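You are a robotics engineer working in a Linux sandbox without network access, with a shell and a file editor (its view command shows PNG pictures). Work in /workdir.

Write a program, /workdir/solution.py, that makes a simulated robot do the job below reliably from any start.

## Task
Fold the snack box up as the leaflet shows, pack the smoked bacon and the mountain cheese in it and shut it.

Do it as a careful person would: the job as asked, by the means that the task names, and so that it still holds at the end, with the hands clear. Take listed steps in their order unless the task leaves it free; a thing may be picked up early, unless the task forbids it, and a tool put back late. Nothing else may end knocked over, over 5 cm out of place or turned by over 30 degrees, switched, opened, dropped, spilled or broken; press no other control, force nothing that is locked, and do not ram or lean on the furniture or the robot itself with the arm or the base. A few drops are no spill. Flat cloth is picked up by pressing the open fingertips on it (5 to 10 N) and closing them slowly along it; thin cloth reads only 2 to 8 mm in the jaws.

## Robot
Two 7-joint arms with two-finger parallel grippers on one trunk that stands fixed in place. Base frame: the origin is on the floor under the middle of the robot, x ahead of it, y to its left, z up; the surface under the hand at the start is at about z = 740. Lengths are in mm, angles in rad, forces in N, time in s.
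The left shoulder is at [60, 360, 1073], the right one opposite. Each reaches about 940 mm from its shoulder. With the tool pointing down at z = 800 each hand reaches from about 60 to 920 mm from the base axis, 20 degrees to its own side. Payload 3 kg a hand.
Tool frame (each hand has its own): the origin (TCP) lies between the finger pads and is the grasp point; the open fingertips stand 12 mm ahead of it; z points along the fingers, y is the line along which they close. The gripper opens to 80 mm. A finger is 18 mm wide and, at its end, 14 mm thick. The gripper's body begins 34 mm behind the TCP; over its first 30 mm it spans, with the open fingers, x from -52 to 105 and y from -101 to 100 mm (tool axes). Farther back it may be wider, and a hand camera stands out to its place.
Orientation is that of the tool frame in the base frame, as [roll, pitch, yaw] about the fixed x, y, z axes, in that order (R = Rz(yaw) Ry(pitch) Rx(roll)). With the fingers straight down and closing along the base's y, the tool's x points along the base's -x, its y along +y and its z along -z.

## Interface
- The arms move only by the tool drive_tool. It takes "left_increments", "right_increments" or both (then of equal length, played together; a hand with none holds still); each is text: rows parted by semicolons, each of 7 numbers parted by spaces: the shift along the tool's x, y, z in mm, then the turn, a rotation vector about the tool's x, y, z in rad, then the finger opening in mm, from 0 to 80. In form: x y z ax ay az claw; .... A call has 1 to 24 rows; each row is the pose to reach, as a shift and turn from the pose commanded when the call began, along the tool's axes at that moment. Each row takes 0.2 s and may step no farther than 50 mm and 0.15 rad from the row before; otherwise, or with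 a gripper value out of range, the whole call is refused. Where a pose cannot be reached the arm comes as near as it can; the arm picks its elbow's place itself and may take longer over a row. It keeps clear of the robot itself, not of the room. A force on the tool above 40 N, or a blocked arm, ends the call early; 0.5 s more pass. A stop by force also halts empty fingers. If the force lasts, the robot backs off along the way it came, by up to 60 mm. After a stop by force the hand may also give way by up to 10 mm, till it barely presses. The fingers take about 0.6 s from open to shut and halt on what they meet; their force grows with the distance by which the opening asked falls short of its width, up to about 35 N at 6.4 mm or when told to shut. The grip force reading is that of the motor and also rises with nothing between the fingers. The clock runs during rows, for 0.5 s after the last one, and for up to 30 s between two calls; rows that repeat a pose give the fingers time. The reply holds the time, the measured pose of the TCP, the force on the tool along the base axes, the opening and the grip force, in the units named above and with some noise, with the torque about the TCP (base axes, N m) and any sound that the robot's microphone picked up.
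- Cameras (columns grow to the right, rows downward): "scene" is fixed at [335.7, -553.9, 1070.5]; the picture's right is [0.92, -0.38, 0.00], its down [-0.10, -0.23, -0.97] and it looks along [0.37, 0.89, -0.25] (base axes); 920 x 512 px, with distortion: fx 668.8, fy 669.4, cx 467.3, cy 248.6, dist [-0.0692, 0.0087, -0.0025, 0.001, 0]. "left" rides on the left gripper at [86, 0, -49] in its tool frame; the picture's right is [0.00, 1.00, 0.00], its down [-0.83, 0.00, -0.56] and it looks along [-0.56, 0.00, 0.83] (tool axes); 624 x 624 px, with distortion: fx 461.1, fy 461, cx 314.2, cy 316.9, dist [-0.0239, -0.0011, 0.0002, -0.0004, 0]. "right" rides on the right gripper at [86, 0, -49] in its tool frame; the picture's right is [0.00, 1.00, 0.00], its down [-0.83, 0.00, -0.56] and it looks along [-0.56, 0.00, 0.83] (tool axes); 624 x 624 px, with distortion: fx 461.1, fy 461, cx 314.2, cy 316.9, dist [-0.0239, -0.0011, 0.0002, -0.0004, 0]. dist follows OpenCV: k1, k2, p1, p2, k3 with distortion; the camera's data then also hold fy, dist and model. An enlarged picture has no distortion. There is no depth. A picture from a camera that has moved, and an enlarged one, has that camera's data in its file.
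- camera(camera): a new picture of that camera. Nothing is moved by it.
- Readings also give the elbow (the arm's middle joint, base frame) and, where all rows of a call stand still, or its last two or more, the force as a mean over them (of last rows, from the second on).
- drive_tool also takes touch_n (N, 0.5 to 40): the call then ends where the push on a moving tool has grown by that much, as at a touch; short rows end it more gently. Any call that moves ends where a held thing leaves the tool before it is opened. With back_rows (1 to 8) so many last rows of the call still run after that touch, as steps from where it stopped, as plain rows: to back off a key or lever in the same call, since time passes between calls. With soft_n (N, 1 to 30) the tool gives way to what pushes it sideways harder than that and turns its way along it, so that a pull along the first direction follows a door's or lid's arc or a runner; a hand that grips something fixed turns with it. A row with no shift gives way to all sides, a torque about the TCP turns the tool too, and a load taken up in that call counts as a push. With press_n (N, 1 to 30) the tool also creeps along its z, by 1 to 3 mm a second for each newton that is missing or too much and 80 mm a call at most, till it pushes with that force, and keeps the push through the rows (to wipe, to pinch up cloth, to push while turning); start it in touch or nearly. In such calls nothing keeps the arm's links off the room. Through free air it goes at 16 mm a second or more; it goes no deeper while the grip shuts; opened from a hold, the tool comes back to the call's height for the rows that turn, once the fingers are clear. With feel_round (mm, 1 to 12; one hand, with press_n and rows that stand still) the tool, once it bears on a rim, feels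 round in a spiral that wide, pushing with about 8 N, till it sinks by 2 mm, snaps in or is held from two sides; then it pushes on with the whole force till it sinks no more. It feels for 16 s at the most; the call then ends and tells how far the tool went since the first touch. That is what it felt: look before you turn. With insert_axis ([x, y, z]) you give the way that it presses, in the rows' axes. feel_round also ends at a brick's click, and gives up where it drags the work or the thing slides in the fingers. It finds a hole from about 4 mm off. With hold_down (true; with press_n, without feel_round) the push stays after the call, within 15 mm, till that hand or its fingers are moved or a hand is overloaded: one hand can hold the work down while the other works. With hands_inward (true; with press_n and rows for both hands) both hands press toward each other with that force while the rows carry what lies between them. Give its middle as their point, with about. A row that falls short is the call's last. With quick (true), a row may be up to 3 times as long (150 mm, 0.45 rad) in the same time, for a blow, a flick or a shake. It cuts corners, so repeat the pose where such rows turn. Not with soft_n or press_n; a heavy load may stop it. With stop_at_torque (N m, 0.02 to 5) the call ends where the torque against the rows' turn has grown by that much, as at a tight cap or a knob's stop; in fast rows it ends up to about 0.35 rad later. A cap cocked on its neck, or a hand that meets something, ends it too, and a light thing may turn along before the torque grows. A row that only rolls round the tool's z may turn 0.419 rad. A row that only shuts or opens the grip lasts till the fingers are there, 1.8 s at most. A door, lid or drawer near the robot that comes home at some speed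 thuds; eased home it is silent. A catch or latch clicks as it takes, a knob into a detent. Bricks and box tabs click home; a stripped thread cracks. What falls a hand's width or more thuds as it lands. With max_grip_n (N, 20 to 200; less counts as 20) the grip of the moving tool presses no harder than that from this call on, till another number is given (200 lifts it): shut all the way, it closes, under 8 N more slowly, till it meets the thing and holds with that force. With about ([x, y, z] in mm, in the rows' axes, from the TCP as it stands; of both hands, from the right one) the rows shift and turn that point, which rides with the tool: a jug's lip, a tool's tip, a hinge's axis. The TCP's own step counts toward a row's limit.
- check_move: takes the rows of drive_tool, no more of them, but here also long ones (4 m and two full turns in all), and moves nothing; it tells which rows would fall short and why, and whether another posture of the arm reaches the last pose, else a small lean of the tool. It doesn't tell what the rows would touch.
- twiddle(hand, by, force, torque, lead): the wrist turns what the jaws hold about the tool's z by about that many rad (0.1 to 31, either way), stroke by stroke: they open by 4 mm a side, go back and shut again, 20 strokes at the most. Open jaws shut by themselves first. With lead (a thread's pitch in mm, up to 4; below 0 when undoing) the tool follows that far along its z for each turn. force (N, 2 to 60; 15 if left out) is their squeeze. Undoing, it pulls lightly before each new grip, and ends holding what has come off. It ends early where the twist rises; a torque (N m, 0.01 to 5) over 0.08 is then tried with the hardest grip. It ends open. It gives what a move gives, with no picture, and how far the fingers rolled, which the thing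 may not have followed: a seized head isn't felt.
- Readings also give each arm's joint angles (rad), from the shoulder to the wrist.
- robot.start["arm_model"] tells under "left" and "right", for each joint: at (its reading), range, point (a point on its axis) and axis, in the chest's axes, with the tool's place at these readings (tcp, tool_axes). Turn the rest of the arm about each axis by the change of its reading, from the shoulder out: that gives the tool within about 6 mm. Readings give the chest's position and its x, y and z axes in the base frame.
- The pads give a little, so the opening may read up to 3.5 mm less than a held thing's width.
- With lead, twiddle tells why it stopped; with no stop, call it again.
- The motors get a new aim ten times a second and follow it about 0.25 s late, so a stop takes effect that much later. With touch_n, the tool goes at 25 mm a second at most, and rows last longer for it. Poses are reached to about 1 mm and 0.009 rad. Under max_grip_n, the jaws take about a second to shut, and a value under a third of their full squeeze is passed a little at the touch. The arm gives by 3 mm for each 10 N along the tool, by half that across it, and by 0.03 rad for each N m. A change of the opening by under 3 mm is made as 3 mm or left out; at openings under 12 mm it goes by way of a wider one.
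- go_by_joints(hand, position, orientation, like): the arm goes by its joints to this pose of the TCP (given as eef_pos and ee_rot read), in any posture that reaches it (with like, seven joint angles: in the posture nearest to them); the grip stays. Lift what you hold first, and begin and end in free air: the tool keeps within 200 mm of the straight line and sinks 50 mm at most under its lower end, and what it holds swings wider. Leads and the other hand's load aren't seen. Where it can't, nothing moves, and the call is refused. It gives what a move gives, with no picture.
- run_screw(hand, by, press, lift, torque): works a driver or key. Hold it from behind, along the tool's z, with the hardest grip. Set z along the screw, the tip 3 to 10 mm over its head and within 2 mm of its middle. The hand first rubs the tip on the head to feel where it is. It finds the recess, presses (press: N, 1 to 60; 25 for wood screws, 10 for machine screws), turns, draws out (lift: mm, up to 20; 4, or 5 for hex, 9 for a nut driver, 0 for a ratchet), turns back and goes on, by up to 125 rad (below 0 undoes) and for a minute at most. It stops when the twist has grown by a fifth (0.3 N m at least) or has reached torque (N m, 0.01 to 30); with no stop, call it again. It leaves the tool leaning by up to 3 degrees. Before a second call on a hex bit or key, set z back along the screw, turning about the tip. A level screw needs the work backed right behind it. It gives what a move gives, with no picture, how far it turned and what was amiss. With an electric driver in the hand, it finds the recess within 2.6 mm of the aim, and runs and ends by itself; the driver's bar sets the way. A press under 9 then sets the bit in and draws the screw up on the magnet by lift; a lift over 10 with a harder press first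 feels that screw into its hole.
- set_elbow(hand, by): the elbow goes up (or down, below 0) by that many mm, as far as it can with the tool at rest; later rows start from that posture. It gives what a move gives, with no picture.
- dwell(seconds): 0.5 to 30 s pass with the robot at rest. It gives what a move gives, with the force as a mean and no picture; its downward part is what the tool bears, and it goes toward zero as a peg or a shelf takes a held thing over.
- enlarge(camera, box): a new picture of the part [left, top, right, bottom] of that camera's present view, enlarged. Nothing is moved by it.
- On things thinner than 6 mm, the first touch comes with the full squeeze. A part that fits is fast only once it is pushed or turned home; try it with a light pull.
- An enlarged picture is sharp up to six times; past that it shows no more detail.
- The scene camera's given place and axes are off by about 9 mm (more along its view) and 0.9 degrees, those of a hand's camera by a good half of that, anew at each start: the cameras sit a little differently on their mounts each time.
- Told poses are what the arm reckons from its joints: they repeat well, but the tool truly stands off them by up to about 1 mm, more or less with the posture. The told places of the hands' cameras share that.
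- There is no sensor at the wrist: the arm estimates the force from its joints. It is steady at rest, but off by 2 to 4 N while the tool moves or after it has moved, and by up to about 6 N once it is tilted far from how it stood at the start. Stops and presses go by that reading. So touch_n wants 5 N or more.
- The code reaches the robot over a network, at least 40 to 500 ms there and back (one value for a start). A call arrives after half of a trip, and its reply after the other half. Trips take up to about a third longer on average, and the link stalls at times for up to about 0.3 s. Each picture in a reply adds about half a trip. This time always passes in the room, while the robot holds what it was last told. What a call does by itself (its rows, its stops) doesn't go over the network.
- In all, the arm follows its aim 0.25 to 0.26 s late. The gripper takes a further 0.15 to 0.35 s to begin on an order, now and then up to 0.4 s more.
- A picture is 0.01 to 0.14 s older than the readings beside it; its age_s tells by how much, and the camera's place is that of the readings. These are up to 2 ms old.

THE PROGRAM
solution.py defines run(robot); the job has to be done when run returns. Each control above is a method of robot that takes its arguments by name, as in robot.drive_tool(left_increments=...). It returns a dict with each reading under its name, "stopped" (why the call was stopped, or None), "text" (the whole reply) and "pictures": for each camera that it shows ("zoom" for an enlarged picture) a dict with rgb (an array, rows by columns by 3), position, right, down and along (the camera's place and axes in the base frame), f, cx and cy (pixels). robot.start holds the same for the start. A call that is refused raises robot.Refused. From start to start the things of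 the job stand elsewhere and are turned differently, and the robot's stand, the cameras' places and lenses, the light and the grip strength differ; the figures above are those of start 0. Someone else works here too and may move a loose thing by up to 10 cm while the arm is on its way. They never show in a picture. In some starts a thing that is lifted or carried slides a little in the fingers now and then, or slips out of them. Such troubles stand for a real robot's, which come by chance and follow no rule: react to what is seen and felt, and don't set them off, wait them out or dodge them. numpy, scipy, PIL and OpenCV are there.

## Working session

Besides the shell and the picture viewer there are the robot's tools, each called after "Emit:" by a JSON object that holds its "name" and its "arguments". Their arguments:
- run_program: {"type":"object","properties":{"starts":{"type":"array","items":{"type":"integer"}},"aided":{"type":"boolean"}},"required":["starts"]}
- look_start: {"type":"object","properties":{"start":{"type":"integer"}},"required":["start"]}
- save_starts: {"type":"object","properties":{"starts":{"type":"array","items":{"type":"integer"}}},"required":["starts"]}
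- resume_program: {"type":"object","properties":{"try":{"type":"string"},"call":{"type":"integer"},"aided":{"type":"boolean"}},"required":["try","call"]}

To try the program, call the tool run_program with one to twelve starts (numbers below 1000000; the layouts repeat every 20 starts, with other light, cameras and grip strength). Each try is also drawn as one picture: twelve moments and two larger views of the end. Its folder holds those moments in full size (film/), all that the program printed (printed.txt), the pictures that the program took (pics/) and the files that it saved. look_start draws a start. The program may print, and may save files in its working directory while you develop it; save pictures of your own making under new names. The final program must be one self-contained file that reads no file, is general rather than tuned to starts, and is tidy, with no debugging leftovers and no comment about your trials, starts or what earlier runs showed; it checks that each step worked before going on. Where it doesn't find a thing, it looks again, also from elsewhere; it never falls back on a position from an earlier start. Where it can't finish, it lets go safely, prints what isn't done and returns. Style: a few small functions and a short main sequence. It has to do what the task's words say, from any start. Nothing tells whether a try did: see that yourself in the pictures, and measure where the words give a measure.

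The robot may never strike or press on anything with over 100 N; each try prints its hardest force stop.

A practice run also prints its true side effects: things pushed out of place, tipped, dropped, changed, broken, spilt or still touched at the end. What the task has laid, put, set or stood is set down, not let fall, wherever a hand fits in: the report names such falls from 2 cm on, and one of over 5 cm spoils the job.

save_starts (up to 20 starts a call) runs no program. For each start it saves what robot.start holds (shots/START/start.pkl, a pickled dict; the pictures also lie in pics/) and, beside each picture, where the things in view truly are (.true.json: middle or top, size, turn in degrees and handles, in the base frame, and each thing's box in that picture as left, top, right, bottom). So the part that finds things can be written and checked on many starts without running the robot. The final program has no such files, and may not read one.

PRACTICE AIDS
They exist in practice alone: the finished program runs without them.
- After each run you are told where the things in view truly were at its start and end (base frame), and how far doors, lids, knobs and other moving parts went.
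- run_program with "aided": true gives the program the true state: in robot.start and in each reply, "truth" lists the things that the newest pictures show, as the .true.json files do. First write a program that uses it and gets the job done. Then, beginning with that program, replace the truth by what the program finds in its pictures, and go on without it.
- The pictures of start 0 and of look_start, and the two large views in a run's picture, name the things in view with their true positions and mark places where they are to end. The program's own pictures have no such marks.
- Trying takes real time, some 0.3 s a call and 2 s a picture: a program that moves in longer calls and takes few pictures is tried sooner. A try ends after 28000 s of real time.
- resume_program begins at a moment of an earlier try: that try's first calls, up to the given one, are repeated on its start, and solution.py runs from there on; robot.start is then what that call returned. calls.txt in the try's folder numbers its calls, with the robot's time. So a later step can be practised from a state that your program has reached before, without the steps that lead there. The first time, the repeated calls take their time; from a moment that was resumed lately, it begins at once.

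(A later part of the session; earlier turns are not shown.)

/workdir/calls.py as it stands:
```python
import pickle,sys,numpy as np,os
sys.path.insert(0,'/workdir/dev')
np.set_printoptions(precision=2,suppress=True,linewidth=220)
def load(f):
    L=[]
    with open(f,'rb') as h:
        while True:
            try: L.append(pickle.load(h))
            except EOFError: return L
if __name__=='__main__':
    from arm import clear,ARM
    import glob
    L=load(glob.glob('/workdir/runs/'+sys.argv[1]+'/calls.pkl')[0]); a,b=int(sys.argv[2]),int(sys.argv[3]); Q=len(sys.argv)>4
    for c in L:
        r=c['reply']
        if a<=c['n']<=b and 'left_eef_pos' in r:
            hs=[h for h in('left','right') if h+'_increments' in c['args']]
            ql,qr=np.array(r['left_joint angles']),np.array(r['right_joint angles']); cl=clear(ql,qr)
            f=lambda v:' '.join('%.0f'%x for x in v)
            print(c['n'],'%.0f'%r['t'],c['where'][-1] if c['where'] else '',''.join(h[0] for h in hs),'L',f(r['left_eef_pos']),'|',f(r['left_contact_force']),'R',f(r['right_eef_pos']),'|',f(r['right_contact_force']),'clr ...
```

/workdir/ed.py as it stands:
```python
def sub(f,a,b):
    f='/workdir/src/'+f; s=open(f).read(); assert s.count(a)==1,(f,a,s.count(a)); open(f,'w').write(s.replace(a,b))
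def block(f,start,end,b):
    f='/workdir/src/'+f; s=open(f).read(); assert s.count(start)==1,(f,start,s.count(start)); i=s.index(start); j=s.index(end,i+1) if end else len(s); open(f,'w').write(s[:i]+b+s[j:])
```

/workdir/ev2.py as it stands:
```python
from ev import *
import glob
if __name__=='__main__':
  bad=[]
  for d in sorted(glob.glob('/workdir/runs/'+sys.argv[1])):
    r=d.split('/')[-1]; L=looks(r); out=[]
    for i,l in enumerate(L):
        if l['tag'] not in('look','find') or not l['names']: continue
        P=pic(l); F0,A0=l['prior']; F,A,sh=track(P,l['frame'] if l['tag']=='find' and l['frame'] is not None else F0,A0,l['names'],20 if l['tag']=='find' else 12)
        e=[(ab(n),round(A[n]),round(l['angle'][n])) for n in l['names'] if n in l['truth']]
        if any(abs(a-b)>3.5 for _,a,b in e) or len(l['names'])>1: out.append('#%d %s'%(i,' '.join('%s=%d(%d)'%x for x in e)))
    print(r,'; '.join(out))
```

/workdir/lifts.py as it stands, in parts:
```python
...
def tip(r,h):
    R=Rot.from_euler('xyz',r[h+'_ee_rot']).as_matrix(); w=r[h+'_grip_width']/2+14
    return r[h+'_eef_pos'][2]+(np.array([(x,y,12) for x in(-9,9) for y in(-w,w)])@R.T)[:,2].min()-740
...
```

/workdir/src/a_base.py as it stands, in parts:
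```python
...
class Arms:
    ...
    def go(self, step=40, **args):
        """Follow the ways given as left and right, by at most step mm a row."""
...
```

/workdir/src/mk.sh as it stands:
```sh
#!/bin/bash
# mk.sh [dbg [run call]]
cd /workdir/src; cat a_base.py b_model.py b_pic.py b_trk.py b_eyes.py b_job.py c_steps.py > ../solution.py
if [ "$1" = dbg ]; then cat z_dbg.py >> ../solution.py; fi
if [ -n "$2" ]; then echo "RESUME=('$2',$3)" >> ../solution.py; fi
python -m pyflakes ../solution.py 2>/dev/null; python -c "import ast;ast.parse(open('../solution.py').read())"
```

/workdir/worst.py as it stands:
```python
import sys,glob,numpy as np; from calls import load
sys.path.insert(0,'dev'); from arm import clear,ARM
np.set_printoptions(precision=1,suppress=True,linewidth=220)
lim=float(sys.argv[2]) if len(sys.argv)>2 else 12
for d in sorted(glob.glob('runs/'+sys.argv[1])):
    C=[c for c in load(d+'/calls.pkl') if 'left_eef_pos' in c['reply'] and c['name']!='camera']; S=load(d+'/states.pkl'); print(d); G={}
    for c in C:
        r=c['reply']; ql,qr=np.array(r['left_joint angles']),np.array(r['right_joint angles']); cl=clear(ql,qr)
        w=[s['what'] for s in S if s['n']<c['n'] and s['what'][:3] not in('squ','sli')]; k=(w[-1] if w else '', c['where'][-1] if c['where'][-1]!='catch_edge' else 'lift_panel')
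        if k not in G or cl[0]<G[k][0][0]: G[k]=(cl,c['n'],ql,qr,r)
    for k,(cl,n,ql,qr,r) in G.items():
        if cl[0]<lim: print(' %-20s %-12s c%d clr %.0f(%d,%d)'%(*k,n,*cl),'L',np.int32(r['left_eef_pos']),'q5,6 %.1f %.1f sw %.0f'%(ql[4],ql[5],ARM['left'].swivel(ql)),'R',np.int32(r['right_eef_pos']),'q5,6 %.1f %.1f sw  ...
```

Emit:
{"name": "run_program", "arguments": {"starts": [0,8,12,19,5,9], "aided": true}}

```text
start 0: the program ran to its end; ended at 747 s after 320 calls; force stops 0; side effects: none; picture: runs/061_start0/film.png
truly, at the start (base frame, mm): snack box middle [634.0, 247.0, 741.0], turned -27.0 degrees; smoked bacon middle [712.0, -77.0, 757.0], turned -94.0 degrees; snack box inside top [634.0, 248.0, 743.0], turned -27.0 degrees; mountain cheese middle [620.0, -70.0, 757.0], turned -94.0 degrees; snack box left side middle [530.0, 299.0, 741.0], turned to 0.0 degrees (shut 90.0, open 0.0); snack box left back ear middle [584.0, 406.0, 741.0], turned to 0.0 degrees (shut 90.0, open 0.0); snack box left front ear middle [475.0, 189.0, 741.0], turned to -0.0 degrees (shut 90.0, open 0.0); snack box back wall middle [688.0, 355.0, 741.0], turned to -0.0 degrees (shut 90.0, open 0.0); snack box front wall middle [579.0, 139.0, 741.0], turned to -0.0 degrees (shut 90.0, open 0.0); picnic board middle [666.0, -73.0, 744.0], turned -94.0 degrees; snack box left lid wing middle [646.0, 508.0, 741.0], turned to 0.0 degrees (shut 90.0, open 0.0); snack box wall top middle [567.0, 114.0, 741.0], turned to -0.0 degrees (shut 90.0, open 0.0); snack box inner wall middle [555.0, 90.0, 741.0], turned to 0.0 degrees (shut 90.0, open 0.0); snack box lid middle [739.0, 458.0, 741.0], turned to 0.0 degrees (shut 90.0, open 0.0);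 snack box right side middle [737.0, 195.0, 741.0], turned to 0.0 degrees (shut 90.0, open 0.0); snack box right back ear middle [791.0, 303.0, 741.0], turned to 0.0 degrees (shut 90.0, open 0.0)
truly, at the end (base frame, mm): snack box middle [563.0, 126.0, 741.0], turned 1.0 degrees; snack box wall top middle [564.0, 33.0, 790.0], turned to 89.0 degrees (shut 90.0, open 0.0); snack box front wall middle [564.0, 29.0, 766.0], turned to 89.4 degrees (shut 90.0, open 0.0); snack box inner wall middle [564.0, 36.0, 766.0], turned to 90.2 degrees (shut 90.0, open 0.0); snack box lid flap middle [564.0, 41.0, 770.0], turned to 87.6 degrees (shut 90.0, open 0.0); picnic board middle [666.0, -73.0, 744.0], turned -94.0 degrees; snack box left front ear middle [501.0, 32.0, 766.0], turned to 89.6 degrees (shut 90.0, open 0.0); snack box lid middle [563.0, 133.0, 789.0], turned to 92.2 degrees (shut 90.0, open 0.0); snack box right lid wing middle [650.0, 130.0, 771.0], turned to 89.4 degrees (shut 90.0, open 0.0); snack box left lid wing middle [476.0, 129.0, 771.0], turned to 91.5 degrees (shut 90.0, open 0.0); snack box right side middle [655.0, 127.0, 766.0], turned to 89.2 degrees (shut 90.0, open 0.0); snack box left side middle [471.0, 125.0, 766.0], turned to 89.2 degrees (shut 90.0, open 0.0); snack box back wall middle [562.0, 224.0, 766.0], turned to 87.9 degrees (shut 90.0, open 0.0); snack box left back ear middle [497.0, 219.0, 766.0], turned to 89.4 degrees (shut 90.0, open 0.0)
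truly, parts that move: snack box left side turns from 90 (shut) to 0 (open) degrees: 0 at the start, 0 to 146.8 on the way, 89.2 at the end; snack box left back ear turns from 90 (shut) to 0 (open) degrees: 0 at the start, -26.3 to 144.1 on the way, 89.4 at the end; snack box left front ear turns from 90 (shut) to 0 (open) degrees: -0 at the start, -28.3 to 147.5 on the way, 89.6 at the end; snack box back wall turns from 90 (shut) to 0 (open) degrees: -0 at the start, -0.2 to 90.5 on the way, 87.9 at the end; snack box front wall turns from 90 (shut) to 0 (open) degrees: -0 at the start, -0 to 91.5 on the way, 89.4 at the end; snack box left lid wing turns from 90 (shut) to 0 (open) degrees: 0 at the start, -0.3 to 155.9 on the way, 91.5 at the end; snack box wall top turns from 90 (shut) to 0 (open) degrees: -0 at the start, -0.5 to 96.4 on the way, 89 at the end; snack box inner wall turns from 90 (shut) to 0 (open) degrees: 0 at the start, -0.2 to 107.6 on the way, 90.2 at the end
 40 c27 edge 461 blank [633.7 247.9 -26.6] board [665. -73. -96.]
 70 c38 #12 find 0.90 moved [15.2 -1.7 -6.3]
143 c68 #16 l 0.71 fs=84(83)
202 c92 #18 l 0.83 moved [ 7.  -3.3 -1.2]
225 c99 #19 l 0.63 ns=85(86) nfe=0(-13)
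241 c106 #20 l 0.84 nbe=-11(-12)
259 c113 #21 l 0.74 nbe=84(84)
262 c115 #22 l 0.83 fbe=-4(-3)
280 c121 #23 l 0.74 fbe=84(84)
293 c128 #24 r 0.77 ffe=-4(-3)
310 c134 #25 r 0.80 ffe=83(84)
313 c136 #26 r 0.72 nfe=-10(-13)
332 c143 #27 r 0.65 nfe=85(86)
  c168 <genexpr>/press_tabs heard: click, click
470 c208 #33 l 0.81 moved [-5.2  0.4  0.9] fwg=91(89)
520 c228 #35 l 0.64 nwg=91(92)
562 c248 #37 l 0.89 f=64(65)
620 c272 #41 find 0.75 bw=24 l=3(-1)
   #43 bacon ERR [1. 4. 0.]
735 c316 #48 find 0.78 bw=89(88) l=92(92)
747 c320 #50 r 0.87 l=92(92)
The box is folded, packed and shut.
steps: fs c27, sub c27, ns c68, nbe c99, fbe c113, ffe c121, nfe c134, fw c143, fw c176, sb c176, nw c208, f c228, rl c248, pb c272, pc c285, sl c297

start 8: the program did not end by itself; ended at 21018 s after 24586 calls; force stops 1, the hardest at 40 N; side effects: snack box is still touched; snack box inner is still touched; snack box lid is still touched; picture: runs/061_start8/film.png
truly, at the start (base frame, mm): snack box middle [484.0, 273.0, 741.0], turned 31.0 degrees; smoked bacon middle [544.0, -63.0, 757.0], turned -103.0 degrees; snack box inside top [483.0, 274.0, 743.0], turned 31.0 degrees; mountain cheese middle [454.0, -42.0, 757.0], turned -103.0 degrees; picnic board middle [499.0, -52.0, 744.0], turned -103.0 degrees; snack box right side middle [583.0, 332.0, 741.0], turned to 0.0 degrees (shut 90.0, open 0.0); snack box back wall middle [422.0, 377.0, 741.0], turned to -0.0 degrees (shut 90.0, open 0.0); snack box right back ear middle [522.0, 435.0, 741.0], turned to 0.0 degrees (shut 90.0, open 0.0); snack box left side middle [384.0, 214.0, 741.0], turned to 0.0 degrees (shut 90.0, open 0.0); snack box left back ear middle [323.0, 318.0, 741.0],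 turned to 0.0 degrees (shut 90.0, open 0.0); snack box front wall middle [545.0, 169.0, 741.0], turned to -0.0 degrees (shut 90.0, open 0.0); snack box lid middle [364.0, 476.0, 741.0], turned to -0.0 degrees (shut 90.0, open 0.0); snack box right front ear middle [646.0, 226.0, 741.0], turned to -0.0 degrees (shut 90.0, open 0.0); snack box right lid wing middle [453.0, 533.0, 741.0], turned to 0.0 degrees (shut 90.0, open 0.0); snack box wall top middle [559.0, 145.0, 741.0], turned to -0.0 degrees (shut 90.0, open 0.0); leaflet middle [784.0, 251.0, 873.0], turned -93.0 degrees
truly, at the end (base frame, mm): snack box middle [498.0, 300.0, 741.0], turned -2.0 degrees; smoked bacon middle [544.0, -63.0, 757.0], turned -103.0 degrees; snack box inside top [498.0, 301.0, 743.0], turned -2.0 degrees; mountain cheese middle [454.0, -42.0, 757.0], turned -103.0 degrees; snack box back wall middle [502.0, 420.0, 741.0], turned to -0.0 degrees (shut 90.0, open 0.0); snack box inner wall middle [494.0, 211.0, 809.0], turned to 6.2 degrees (shut 90.0, open 0.0); snack box wall top middle [493.0, 191.0, 790.0], turned to 57.5 degrees (shut 90.0, open 0.0); snack box front wall middle [493.0, 196.0, 765.0], turned to 72.9 degrees (shut 90.0, open 0.0); snack box right back ear middle [573.0, 394.0, 771.0], turned to 80.1 degrees (shut 90.0, open 0.0); snack box left back ear middle [431.0, 400.0, 771.0], turned to 80.3 degrees (shut 90.0, open 0.0); snack box left front ear middle [426.0, 207.0, 771.0], turned to 85.0 degrees (shut 90.0, open 0.0); snack box right front ear middle [562.0, 201.0, 772.0], turned to 84.7 degrees (shut 90.0, open 0.0); snack box lid middle [507.0, 536.0, 741.0], turned to 0.0 degrees (shut 90.0, open 0.0); snack box left side middle [401.0, 304.0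, 765.0], turned to 77.8 degrees (shut 90.0, open 0.0); snack box right side middle [594.0, 296.0, 765.0], turned to 76.7 degrees (shut 90.0, open 0.0); snack box right lid wing middle [613.0, 535.0, 742.0], turned to 0.1 degrees (shut 90.0, open 0.0)
truly, parts that move: snack box right side turns from 90 (shut) to 0 (open) degrees: 0 at the start, 0 to 140.9 on the way, 76.7 at the end; snack box back wall turns from 90 (shut) to 0 (open) degrees: -0 at the start, -0 to -0 on the way, -0 at the end; snack box right back ear turns from 90 (shut) to 0 (open) degrees: 0 at the start, -13.4 to 144.6 on the way, 80.1 at the end; snack box left side turns from 90 (shut) to 0 (open) degrees: 0 at the start, 0 to 143.3 on the way, 77.8 at the end; snack box left back ear turns from 90 (shut) to 0 (open) degrees: 0 at the start, -19.9 to 145.2 on the way, 80.3 at the end; snack box front wall turns from 90 (shut) to 0 (open) degrees: -0 at the start, -0 to 72.9 on the way, 72.9 at the end; snack box lid turns from 90 (shut) to 0 (open) degrees: -0 at the start, -0 to -0 on the way, 0 at the end; snack box right front ear turns from 90 (shut) to 0 (open) degrees: -0 at the start, -13.4 to 144.3 on the way, 84.7 at the end
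d: row 1 (row 1: the arm would meet the other arm; short by 7.0 mm and 0.0 rad)
  c24566 fold_front/raise_front right hand: row 1 (row 1: the arm would meet the other arm; short by 7.0 mm and 0.0 rad)
  c24567 fold_front/raise_front right hand: row 1 (row 1: the arm would meet the other arm; short by 7.0 mm and 0.0 rad)
  c24568 fold_front/raise_front right hand: row 1 (row 1: the arm would meet the other arm; short by 7.0 mm and 0.0 rad)
  c24569 fold_front/raise_front right hand: row 1 (row 1: the arm would meet the other arm; short by 7.0 mm and 0.0 rad)
  c24570 fold_front/raise_front right hand: row 1 (row 1: the arm would meet the other arm; short by 7.0 mm and 0.0 rad)
  c24571 fold_front/raise_front right hand: row 1 (row 1: the arm would meet the other arm; short by 7.0 mm and 0.0 rad)
  c24572 fold_front/raise_front right hand: row 1 (row 1: the arm would meet the other arm; short by 7.0 mm and 0.0 rad)
  c24573 fold_front/raise_front right hand: row 1 (row 1: the arm would meet the other arm; short by 7.0 mm and 0.0 rad)
  c24574 fold_front/raise_front right hand: row 1 (row 1: the arm would meet the other arm; short by 7.0 mm and 0.0 rad)
  c24575 fold_front/raise_front right hand: row 1 (row 1: the arm would meet the other arm; short by 7.0 mm and 0.0 rad)
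  c24576 fold_front/raise_front right hand: row 1 (row 1: the arm would meet the other arm; short by 7.0 mm and 0.0 rad)
  c24577 fold_front/raise_front right hand: row 1 (row 1: the arm would meet the other arm; short by 7.0 mm and 0.0 rad)
  c24578 fold_front/raise_front right hand: row 1 (row 1: the arm would meet the other arm; short by 7.0 mm and 0.0 rad)
  c24579 fold_front/raise_front right hand: row 1 (row 1: the arm would meet the other arm; short by 7.0 mm and 0.0 rad)
  c24580 fold_front/raise_front right hand: row 1 (row 1: the arm would meet the other arm; short by 7.0 mm and 0.0 rad)
  c24581 fold_front/raise_front right hand: row 1 (row 1: the arm would meet the other arm; short by 7.0 mm and 0.0 rad)
  c24582 fold_front/raise_front right hand: row 1 (row 1: the arm would meet the other arm; short by 7.0 mm and 0.0 rad)
  c24583 fold_front/raise_front right hand: row 1 (row 1: the arm would meet the other arm; short by 7.0 mm and 0.0 rad)
  c24584 fold_front/raise_front right hand: row 1 (row 1: the arm would meet the other arm; short by 7.0 mm and 0.0 rad)
  c24585 fold_front/raise_front right hand: row 1 (row 1: the arm would meet the other arm; short by 7.0 mm and 0.0 rad)

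start 12: the program ran to its end; ended at 872 s after 353 calls; force stops 1, the hardest at 40 N; side effects: none; picture: runs/061_start12/film.png
truly, at the start (base frame, mm): snack box middle [546.0, 71.0, 741.0], turned -4.0 degrees; smoked bacon middle [553.0, -264.0, 757.0], turned -91.0 degrees; snack box inside top [546.0, 73.0, 743.0], turned -4.0 degrees; mountain cheese middle [461.0, -263.0, 757.0], turned -91.0 degrees; snack box back wall middle [554.0, 192.0, 741.0], turned to -0.0 degrees (shut 90.0, open 0.0); picnic board middle [507.0, -264.0, 744.0], turned -91.0 degrees; snack box right back ear middle [669.0, 183.0, 741.0], turned to 0.0 degrees (shut 90.0, open 0.0); snack box right side middle [661.0, 63.0, 741.0], turned to 0.0 degrees (shut 90.0, open 0.0); snack box left back ear middle [439.0, 199.0, 741.0], turned to 0.0 degrees (shut 90.0, open 0.0); snack box lid middle [562.0, 307.0, 741.0], turned to 0.0 degrees (shut 90.0, open 0.0); snack box left side middle [430.0, 79.0, 741.0], turned to 0.0 degrees (shut 90.0, open 0.0); leaflet middle [832.0, 0.0, 873.0], turned -80.0 degrees; snack box right lid wing middle [668.0, 303.0, 741.0], turned to 0.0 degrees (shut 90.0, open 0.0); snack box front wall middle [537.0, -49.0, 741.0], turned to -0.0 degrees (shut 90.0, open 0.0); snack box inner wall middle [533.0, -103.0, 741.0], turned to 0.0 degrees (shut 90.0, open 0.0); snack box right front ear middle [652.0, -59.0, 741.0], turned to -0.0 degrees (shut 90.0, open 0.0)
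truly, at the end (base frame, mm): snack box middle [488.0, -79.0, 741.0], turned -1.0 degrees; snack box inside top [488.0, -77.0, 743.0], turned -1.0 degrees; snack box wall top middle [487.0, -172.0, 790.0], turned to 88.5 degrees (shut 90.0, open 0.0); picnic board middle [510.0, -275.0, 744.0], turned -89.0 degrees; snack box front wall middle [487.0, -176.0, 766.0], turned to 89.4 degrees (shut 90.0, open 0.0); snack box inner wall middle [487.0, -168.0, 766.0], turned to 90.6 degrees (shut 90.0, open 0.0); snack box lid flap middle [487.0, -165.0, 766.0], turned to 88.4 degrees (shut 90.0, open 0.0); snack box left front ear middle [424.0, -171.0, 766.0], turned to 89.6 degrees (shut 90.0, open 0.0); snack box lid middle [488.0, -73.0, 787.0], turned to 91.8 degrees (shut 90.0, open 0.0); snack box left lid wing middle [402.0, -75.0, 769.0], turned to 92.3 degrees (shut 90.0, open 0.0); snack box right lid wing middle [575.0, -77.0, 769.0], turned to 90.5 degrees (shut 90.0, open 0.0); snack box left side middle [396.0, -78.0, 766.0], turned to 89.3 degrees (shut 90.0, open 0.0); snack box right side middle [580.0, -80.0, 766.0], turned to 89.3 degrees (shut 90.0, open 0.0); snack box back wall middle [489.0, 18.0, 766.0], turned to 89.5 degrees (shut 90.0, open 0.0); snack box left back ear middle [424.0, 15.0, 766.0], turned to 89.6 degrees (shut 90.0, open 0.0); red t-shirt middle [830.0, 514.0, 768.0], its own corners (two of the hem, then the upper outer ends) [[825.0, 454.0, 776.0], [805.0, 507.0, 741.0], [841.0, 567.0, 741.0], [867.0, 413.0, 755.0]], the middle of its top edge [891.0, 513.0, 743.0], 20% lying open
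truly, parts that move: snack box back wall turns from 90 (shut) to 0 (open) degrees: -0 at the start, -0.4 to 90.5 on the way, 89.5 at the end; snack box right back ear turns from 90 (shut) to 0 (open) degrees: 0 at the start, -17.9 to 145.7 on the way, 89.6 at the end; snack box right side turns from 90 (shut) to 0 (open) degrees: 0 at the start, 0 to 142.6 on the way, 89.3 at the end; snack box left back ear turns from 90 (shut) to 0 (open) degrees: 0 at the start, -25.5 to 146.2 on the way, 89.6 at the end; snack box lid turns from 90 (shut) to 0 (open) degrees: 0 at the start, -0.9 to 91.8 on the way, 91.8 at the end; snack box left side turns from 90 (shut) to 0 (open) degrees: 0 at the start, 0 to 145.3 on the way, 89.3 at the end; snack box right lid wing turns from 90 (shut) to 0 (open) degrees: 0 at the start, 0 to 154.4 on the way, 90.5 at the end; snack box front wall turns from 90 (shut) to 0 (open) degrees: -0 at the start, -0 to 91.6 on the way, 89.4 at the end
 44 c27 edge 311 blank [544.9  70.6  -4.1] board [ 507. -266.   90.]
129 c57 #14 l 0.67 fs=84(84)
  c80 bend/lift_panel stopped in row 3 (right hand): the force on the tool passed its limit at 40 N
the near side: stopped in row 3 (right hand): the force on the tool passed its limit at 40 N (the readings are from after the stop); the commanded pose is now the measured one
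199 c86 #18 find 0.78 moved [ 5.5 -3.4 -1.6] ns=4(1)
  c106 pin/straighten right hand: row 1
288 c118 #21 l 0.66 ns=84(85)
304 c125 #22 l 0.79 nbe=-9(-11)
324 c132 #23 l 0.64 nbe=86(85)
327 c134 #24 l 0.86 fbe=-6(-6)
345 c140 #25 l 0.78 fbe=83(84)
359 c147 #26 r 0.78 ffe=-5(-6)
377 c153 #27 r 0.74 ffe=82(84)
380 c155 #28 r 0.78 nfe=-9(-11)
400 c162 #29 r 0.64 nfe=86(86)
  c188 <genexpr>/press_tabs heard: click, click
549 c228 #35 l 0.80 fwg=92(91)
631 c261 #39 l 0.77 nwg=94(92)
676 c281 #41 l 0.89 f=62(64)
736 c305 #45 find 0.80 bw=22 l=4(-1)
859 c349 #52 find 0.85 bw=90(90) l=92(92)
871 c353 #54 r 0.75 l=92(92)
The box is folded, packed and shut.
steps: fs c27, sub c27, ns c57, sub c57, nbe c118, fbe c132, ffe c140, nfe c153, fw c162, fw c196, sb c196, nw c228, sb c228, f c261, rl c281, pb c305, pc c318, sl c330

start 19: the program ran to its end; ended at 872 s after 349 calls; force stops 1, the hardest at 40 N; side effects: none; picture: runs/061_start19/film.png
truly, at the start (base frame, mm): snack box middle [507.0, 193.0, 741.0], turned 16.0 degrees; smoked bacon middle [673.0, -101.0, 757.0], turned -90.0 degrees; snack box inside top [507.0, 195.0, 743.0], turned 16.0 degrees; mountain cheese middle [581.0, -102.0, 757.0], turned -90.0 degrees; picnic board middle [627.0, -101.0, 744.0], turned -90.0 degrees; snack box back wall middle [475.0, 310.0, 741.0], turned to -0.0 degrees (shut 90.0, open 0.0); snack box right back ear middle [586.0, 340.0, 741.0], turned to 0.0 degrees (shut 90.0, open 0.0); snack box inner wall middle [554.0, 25.0, 741.0], turned to 0.0 degrees (shut 90.0, open 0.0); snack box lid middle [444.0, 421.0, 741.0], turned to 0.0 degrees (shut 90.0, open 0.0); snack box right lid wing middle [545.0, 452.0, 741.0], turned to 0.0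 degrees (shut 90.0, open 0.0); snack box left back ear middle [364.0, 278.0, 741.0], turned to 0.0 degrees (shut 90.0, open 0.0); snack box wall top middle [547.0, 51.0, 741.0], turned to -0.0 degrees (shut 90.0, open 0.0); snack box right side middle [619.0, 224.0, 741.0], turned to 0.0 degrees (shut 90.0, open 0.0); snack box left lid wing middle [341.0, 396.0, 741.0], turned to 0.0 degrees (shut 90.0, open 0.0); snack box front wall middle [540.0, 77.0, 741.0], turned to -0.0 degrees (shut 90.0, open 0.0); snack box left front ear middle [429.0, 44.0, 741.0], turned to -0.0 degrees (shut 90.0, open 0.0)
truly, at the end (base frame, mm): snack box middle [488.0, 85.0, 741.0], turned -1.0 degrees; snack box inside top [488.0, 87.0, 743.0], turned -1.0 degrees; snack box wall top middle [486.0, -8.0, 790.0], turned to 88.7 degrees (shut 90.0, open 0.0); snack box front wall middle [486.0, -11.0, 766.0], turned to 89.4 degrees (shut 90.0, open 0.0); snack box inner wall middle [486.0, -4.0, 766.0], turned to 90.5 degrees (shut 90.0, open 0.0); snack box lid flap middle [486.0, -1.0, 764.0], turned to 88.8 degrees (shut 90.0, open 0.0); snack box left front ear middle [423.0, -7.0, 766.0], turned to 89.6 degrees (shut 90.0, open 0.0); picnic board middle [627.0, -102.0, 744.0], turned -90.0 degrees; snack box lid middle [488.0, 90.0, 787.0], turned to 91.5 degrees (shut 90.0, open 0.0); snack box left lid wing middle [401.0, 89.0, 768.0], turned to 91.9 degrees (shut 90.0, open 0.0); snack box right lid wing middle [575.0, 86.0, 768.0], turned to 89.9 degrees (shut 90.0, open 0.0); snack box right side middle [580.0, 83.0, 766.0], turned to 89.3 degrees (shut 90.0, open 0.0); snack box left side middle [396.0, 87.0, 766.0], turned to 89.3 degrees (shut 90.0, open 0.0);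 snack box back wall middle [490.0, 182.0, 766.0], turned to 90.3 degrees (shut 90.0, open 0.0); snack box left back ear middle [425.0, 180.0, 766.0], turned to 89.8 degrees (shut 90.0, open 0.0); red t-shirt middle [830.0, 664.0, 768.0], its own corners (two of the hem, then the upper outer ends) [[825.0, 604.0, 776.0], [805.0, 657.0, 741.0], [841.0, 717.0, 741.0], [867.0, 563.0, 755.0]], the middle of its top edge [891.0, 663.0, 743.0], 20% lying open
truly, parts that move: snack box back wall turns from 90 (shut) to 0 (open) degrees: -0 at the start, -0.3 to 90.5 on the way, 90.3 at the end; snack box right back ear turns from 90 (shut) to 0 (open) degrees: 0 at the start, -14.2 to 146.2 on the way, 89.8 at the end; snack box inner wall turns from 90 (shut) to 0 (open) degrees: 0 at the start, -0.6 to 107.5 on the way, 90.5 at the end; snack box lid turns from 90 (shut) to 0 (open) degrees: 0 at the start, -0.1 to 91.5 on the way, 91.5 at the end; snack box right lid wing turns from 90 (shut) to 0 (open) degrees: 0 at the start, 0 to 153.3 on the way, 89.9 at the end; snack box left back ear turns from 90 (shut) to 0 (open) degrees: 0 at the start, -27 to 142.2 on the way, 89.8 at the end; snack box wall top turns from 90 (shut) to 0 (open) degrees: -0 at the start, -0 to 89.5 on the way, 88.7 at the end; snack box right side turns from 90 (shut) to 0 (open) degrees: 0 at the start, 0 to 141.3 on the way, 89.3 at the end
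 44 c27 edge 311 blank [507.5 193.3  15.4] board [ 628. -103.   90.]
 73 c37 #12 find 0.86 moved [3.4 2.3 3.1]
130 c57 #14 l 0.79 moved [-5.8  0.3  0.8] fs=84(83)
216 c91 #18 l 0.83 moved [ 5.2 -2.3 -0.9]
241 c98 #19 l 0.61 ns=85(86) nfe=0(-13) nbe=0(-12)
258 c105 #20 l 0.77 nbe=-10(-12)
278 c112 #21 l 0.60 nbe=83(83)
281 c114 #22 l 0.68 ERR [ 3.1 -0.1  0. ] fbe=-2(-1)
299 c120 #23 l 0.75 ERR [ 2.6 -0.  -0.1] fbe=83(84)
313 c127 #24 r 0.64 ffe=-2(-1)
331 c133 #25 r 0.82 ffe=83(84)
335 c135 #26 r 0.77 nfe=-11(-13)
354 c142 #27 r 0.64 nfe=85(86)
  c168 <genexpr>/press_tabs heard: click, click
  c172 fold_front/let_go_front right hand: row 6 (row 6: the arm would meet the other arm; short by 4.0 mm and 0.0 rad)
505 c208 #33 l 0.77 fwg=90(90)
  c231 lift_panel/catch_edge stopped in row 7 (left hand): the force on the tool passed its limit at 40 N
the near wing: stopped in row 7 (left hand): the force on the tool passed its limit at 40 N (the readings are from after the stop); the commanded pose is now the measured one
576 c237 #37 find 0.73 nwg=2
632 c257 #39 l 0.74 nwg=93(92)
678 c277 #41 l 0.87 f=63(64)
738 c301 #45 find 0.75 bw=25 l=0(3)
859 c345 #52 find 0.78 bw=90(90) l=92(92)
871 c349 #54 r 0.78 l=92(92)
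The box is folded, packed and shut.
steps: fs c27, sub c27, ns c57, sub c57, nbe c98, fbe c112, ffe c120, nfe c133, fw c142, fw c176, sb c176, nw c208, sb c208, f c257, rl c277, pb c301, pc c314, sl c326

start 5: the program ran to its end; ended at 710 s after 310 calls; force stops 0; side effects: none; picture: runs/061_start5/film.png
truly, at the start (base frame, mm): snack box middle [683.0, 46.0, 741.0], turned 5.0 degrees; smoked bacon middle [694.0, -275.0, 757.0], turned -86.0 degrees; snack box inside top [683.0, 48.0, 743.0], turned 5.0 degrees; mountain cheese middle [602.0, -282.0, 757.0], turned -86.0 degrees; snack box left back ear middle [559.0, 157.0, 741.0], turned to 0.0 degrees (shut 90.0, open 0.0); snack box back wall middle [674.0, 166.0, 741.0], turned to -0.0 degrees (shut 90.0, open 0.0); snack box left lid wing middle [559.0, 276.0, 741.0], turned to 0.0 degrees (shut 90.0, open 0.0); snack box lid middle [665.0, 281.0, 741.0], turned to 0.0 degrees (shut 90.0, open 0.0); snack box left side middle [568.0, 37.0, 741.0], turned to 0.0 degrees (shut 90.0, open 0.0); picnic board middle [648.0, -279.0, 744.0], turned -86.0 degrees; snack box right back ear middle [789.0, 175.0, 741.0], turned to 0.0 degrees (shut 90.0, open 0.0); snack box right lid wing middle [770.0, 293.0, 741.0], turned to 0.0 degrees (shut 90.0, open 0.0); snack box lid flap middle [656.0, 392.0, 741.0], turned to 0.0 degrees (shut 90.0, open 0.0); snack box right side middle [799.0, 55.0, 741.0], turned to 0.0 degrees (shut 90.0, open 0.0); snack box inner wall middle [697.0, -129.0, 741.0], turned to 0.0 degrees (shut 90.0, open 0.0); snack box left front ear middle [578.0, -85.0, 741.0], turned to -0.0 degrees (shut 90.0, open 0.0)
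truly, at the end (base frame, mm): snack box middle [564.0, -87.0, 741.0], turned 0.0 degrees; snack box inside top [564.0, -85.0, 743.0], turned 0.0 degrees; snack box wall top middle [564.0, -180.0, 790.0], turned to 88.6 degrees (shut 90.0, open 0.0); snack box front wall middle [564.0, -183.0, 766.0], turned to 89.4 degrees (shut 90.0, open 0.0); picnic board middle [648.0, -279.0, 744.0], turned -86.0 degrees; snack box inner wall middle [564.0, -176.0, 766.0], turned to 90.5 degrees (shut 90.0, open 0.0); snack box lid flap middle [564.0, -173.0, 766.0], turned to 89.0 degrees (shut 90.0, open 0.0); snack box left front ear middle [502.0, -180.0, 766.0], turned to 89.6 degrees (shut 90.0, open 0.0); snack box lid middle [564.0, -81.0, 788.0], turned to 91.2 degrees (shut 90.0, open 0.0); snack box right lid wing middle [652.0, -84.0, 769.0], turned to 88.4 degrees (shut 90.0, open 0.0); snack box left lid wing middle [478.0, -84.0, 769.0], turned to 91.6 degrees (shut 90.0, open 0.0); snack box right side middle [656.0, -86.0, 766.0], turned to 89.3 degrees (shut 90.0, open 0.0); snack box left side middle [472.0, -87.0, 766.0], turned to 89.3 degrees (shut 90.0, open 0.0); snack box back wall middle [564.0, 10.0, 766.0], turned to 89.9 degrees (shut 90.0, open 0.0); snack box left back ear middle [499.0, 7.0, 766.0], turned to 89.6 degrees (shut 90.0, open 0.0)
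truly, parts that move: snack box left back ear turns from 90 (shut) to 0 (open) degrees: 0 at the start, -27.4 to 145.6 on the way, 89.6 at the end; snack box back wall turns from 90 (shut) to 0 (open) degrees: -0 at the start, -0.1 to 90.5 on the way, 89.9 at the end; snack box left lid wing turns from 90 (shut) to 0 (open) degrees: 0 at the start, 0 to 156.4 on the way, 91.6 at the end; snack box lid turns from 90 (shut) to 0 (open) degrees: 0 at the start, -1 to 91.2 on the way, 91.2 at the end; snack box left side turns from 90 (shut) to 0 (open) degrees: 0 at the start, 0 to 147.1 on the way, 89.3 at the end; snack box right back ear turns from 90 (shut) to 0 (open) degrees: 0 at the start, -18.7 to 144.7 on the way, 89.6 at the end; snack box right lid wing turns from 90 (shut) to 0 (open) degrees: 0 at the start, 0 to 151.4 on the way, 88.4 at the end; snack box lid flap turns from 90 (shut) to 0 (open) degrees: 0 at the start, 0 to 119.6 on the way, 89 at the end
 39 c27 edge 460 blank [682.5  45.5   4.6] board [ 645. -277.   93.]
118 c57 #14 l 0.62 fs=84(84)
198 c88 #17 l 0.62 ns=88(86) nfe=0(-14) nbe=0(-12)
214 c95 #18 l 0.77 nbe=-11(-12)
232 c102 #19 l 0.72 nbe=85(84)
234 c104 #20 l 0.86 fbe=-6(-6)
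252 c111 #21 l 0.78 fbe=83(84)
265 c118 #22 r 0.79 ffe=-6(-6)
282 c124 #23 r 0.81 ffe=82(83)
285 c126 #24 r 0.74 ERR [-2.8  0.1  0.2] nfe=-13(-14)
303 c133 #25 r 0.64 nfe=85(86)
  c158 <genexpr>/press_tabs heard: click, click
439 c198 #31 l 0.82 fwg=90(88)
489 c218 #33 l 0.66 nwg=92(92)
530 c238 #35 l 0.89 f=62(64)
585 c262 #39 find 0.71 bw=25 l=0(-1)
   #40 bacon ERR [ 0.5 -0.5  4. ]
698 c306 #46 find 0.76 bw=90(90) l=91(91)
709 c310 #48 r 0.73 l=91(91)
The box is folded, packed and shut.
steps: fs c27, sub c27, ns c57, nbe c88, fbe c102, ffe c111, nfe c124, fw c133, fw c166, sb c166, nw c198, f c218, rl c238, pb c262, pc c275, sl c287

start 9: the program ran to its end; ended at 866 s after 327 calls; force stops 0; side effects: none; picture: runs/061_start9/film.png
truly, at the start (base frame, mm): snack box middle [728.0, 54.0, 741.0], turned 5.0 degrees; smoked bacon middle [674.0, -275.0, 757.0], turned 95.0 degrees; snack box inside top [728.0, 56.0, 743.0], turned 5.0 degrees; mountain cheese middle [765.0, -267.0, 757.0], turned 95.0 degrees; picnic board middle [719.0, -271.0, 744.0], turned 95.0 degrees; snack box left front ear middle [624.0, -78.0, 741.0], turned to -0.0 degrees (shut 90.0, open 0.0); snack box left back ear middle [602.0, 163.0, 741.0], turned to 0.0 degrees (shut 90.0, open 0.0); snack box left side middle [613.0, 44.0, 741.0], turned to 0.0 degrees (shut 90.0, open 0.0); snack box inner wall middle [744.0, -120.0, 741.0], turned to 0.0 degrees (shut 90.0, open 0.0); snack box wall top middle [742.0, -93.0, 741.0], turned to -0.0 degrees (shut 90.0, open 0.0); snack box left lid wing middle [601.0, 283.0, 741.0], turned to 0.0 degrees (shut 90.0, open 0.0); snack box front wall middle [739.0, -66.0, 741.0], turned to -0.0 degrees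 (shut 90.0, open 0.0); snack box back wall middle [717.0, 174.0, 741.0], turned to -0.0 degrees (shut 90.0, open 0.0); snack box lid middle [707.0, 289.0, 741.0], turned to 0.0 degrees (shut 90.0, open 0.0); snack box right front ear middle [854.0, -57.0, 741.0], turned to -0.0 degrees (shut 90.0, open 0.0); snack box right back ear middle [832.0, 184.0, 741.0], turned to 0.0 degrees (shut 90.0, open 0.0)
truly, at the end (base frame, mm): snack box middle [565.0, -80.0, 741.0], turned 0.0 degrees; snack box inside top [565.0, -78.0, 743.0], turned 0.0 degrees; snack box wall top middle [564.0, -173.0, 790.0], turned to 88.7 degrees (shut 90.0, open 0.0); snack box front wall middle [564.0, -177.0, 766.0], turned to 89.4 degrees (shut 90.0, open 0.0); snack box inner wall middle [564.0, -170.0, 766.0], turned to 90.4 degrees (shut 90.0, open 0.0); snack box lid flap middle [564.0, -166.0, 763.0], turned to 87.8 degrees (shut 90.0, open 0.0); snack box left front ear middle [502.0, -173.0, 766.0], turned to 89.6 degrees (shut 90.0, open 0.0); picnic board middle [719.0, -271.0, 744.0], turned 95.0 degrees; snack box lid middle [565.0, -75.0, 786.0], turned to 92.4 degrees (shut 90.0, open 0.0); snack box right lid wing middle [652.0, -78.0, 767.0], turned to 91.3 degrees (shut 90.0, open 0.0); snack box left lid wing middle [478.0, -77.0, 767.0], turned to 91.2 degrees (shut 90.0, open 0.0); snack box right side middle [657.0, -80.0, 766.0], turned to 89.4 degrees (shut 90.0, open 0.0); snack box left side middle [473.0, -79.0, 766.0], turned to 89.4 degrees (shut 90.0, open 0.0); snack box back wall middle [566.0, 17.0, 766.0], turned to 89.7 degrees (shut 90.0, open 0.0); snack box left back ear middle [501.0, 14.0, 766.0], turned to 89.6 degrees (shut 90.0, open 0.0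)
truly, parts that move: snack box left front ear turns from 90 (shut) to 0 (open) degrees: -0 at the start, -29.6 to 148.6 on the way, 89.6 at the end; snack box left back ear turns from 90 (shut) to 0 (open) degrees: 0 at the start, -27.1 to 144.8 on the way, 89.6 at the end; snack box left side turns from 90 (shut) to 0 (open) degrees: 0 at the start, 0 to 147.1 on the way, 89.4 at the end; snack box inner wall turns from 90 (shut) to 0 (open) degrees: 0 at the start, 0 to 106.6 on the way, 90.4 at the end; snack box wall top turns from 90 (shut) to 0 (open) degrees: -0 at the start, -0 to 89.3 on the way, 88.7 at the end; snack box left lid wing turns from 90 (shut) to 0 (open) degrees: 0 at the start, 0 to 155.1 on the way, 91.2 at the end; snack box front wall turns from 90 (shut) to 0 (open) degrees: -0 at the start, -0 to 91.8 on the way, 89.4 at the end; snack box back wall turns from 90 (shut) to 0 (open) degrees: -0 at the start, -0.1 to 90.5 on the way, 89.7 at the end
 50 c27 edge 462 blank [727.5  54.    5. ] board [ 714. -271.   93.]
142 c58 #14 l 0.68 fs=84(84)
233 c89 #17 l 0.68 ns=87(87) nfe=0(-14) nbe=0(-12)
251 c96 #18 l 0.85 nbe=-11(-12)
272 c103 #19 l 0.68 nbe=85(85)
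275 c105 #20 l 0.81 fbe=-4(-5)
294 c111 #21 l 0.81 fbe=82(83)
310 c118 #22 r 0.75 ffe=-4(-5)
329 c124 #23 r 0.81 ffe=84(84)
332 c126 #24 r 0.73 moved [-5.6 -1.   0. ] ERR [-5.8  0.  -0.5] nfe=-12(-14)
353 c133 #25 r 0.65 nfe=87(87)
  c154 <genexpr>/press_tabs stopped in row 2 (right hand): the held thing left the tool
  c158 <genexpr>/press_tabs heard: click, click
512 c198 #31 l 0.80 fwg=93(91)
570 c218 #33 l 0.74 nwg=92(91)
618 c238 #35 l 0.88 f=62(64)
682 c262 #39 find 0.78 bw=24 l=4(3)
  c283 pack stopped in row 5 (right hand): the held thing left the tool
packing the cheese: stopped in row 5 (right hand): the held thing left the tool; the commanded pose is now the measured one
   #46 no cheese
852 c323 #50 find 0.80 bw=90(90) l=92(92)
865 c327 #52 r 0.76 l=93(92)
The box is folded, packed and shut.
steps: fs c27, sub c27, ns c58, nbe c89, fbe c103, ffe c111, nfe c124, fw c133, fw c166, sb c166, nw c198, f c218, rl c238, pb c262, pc c275, sl c304
```

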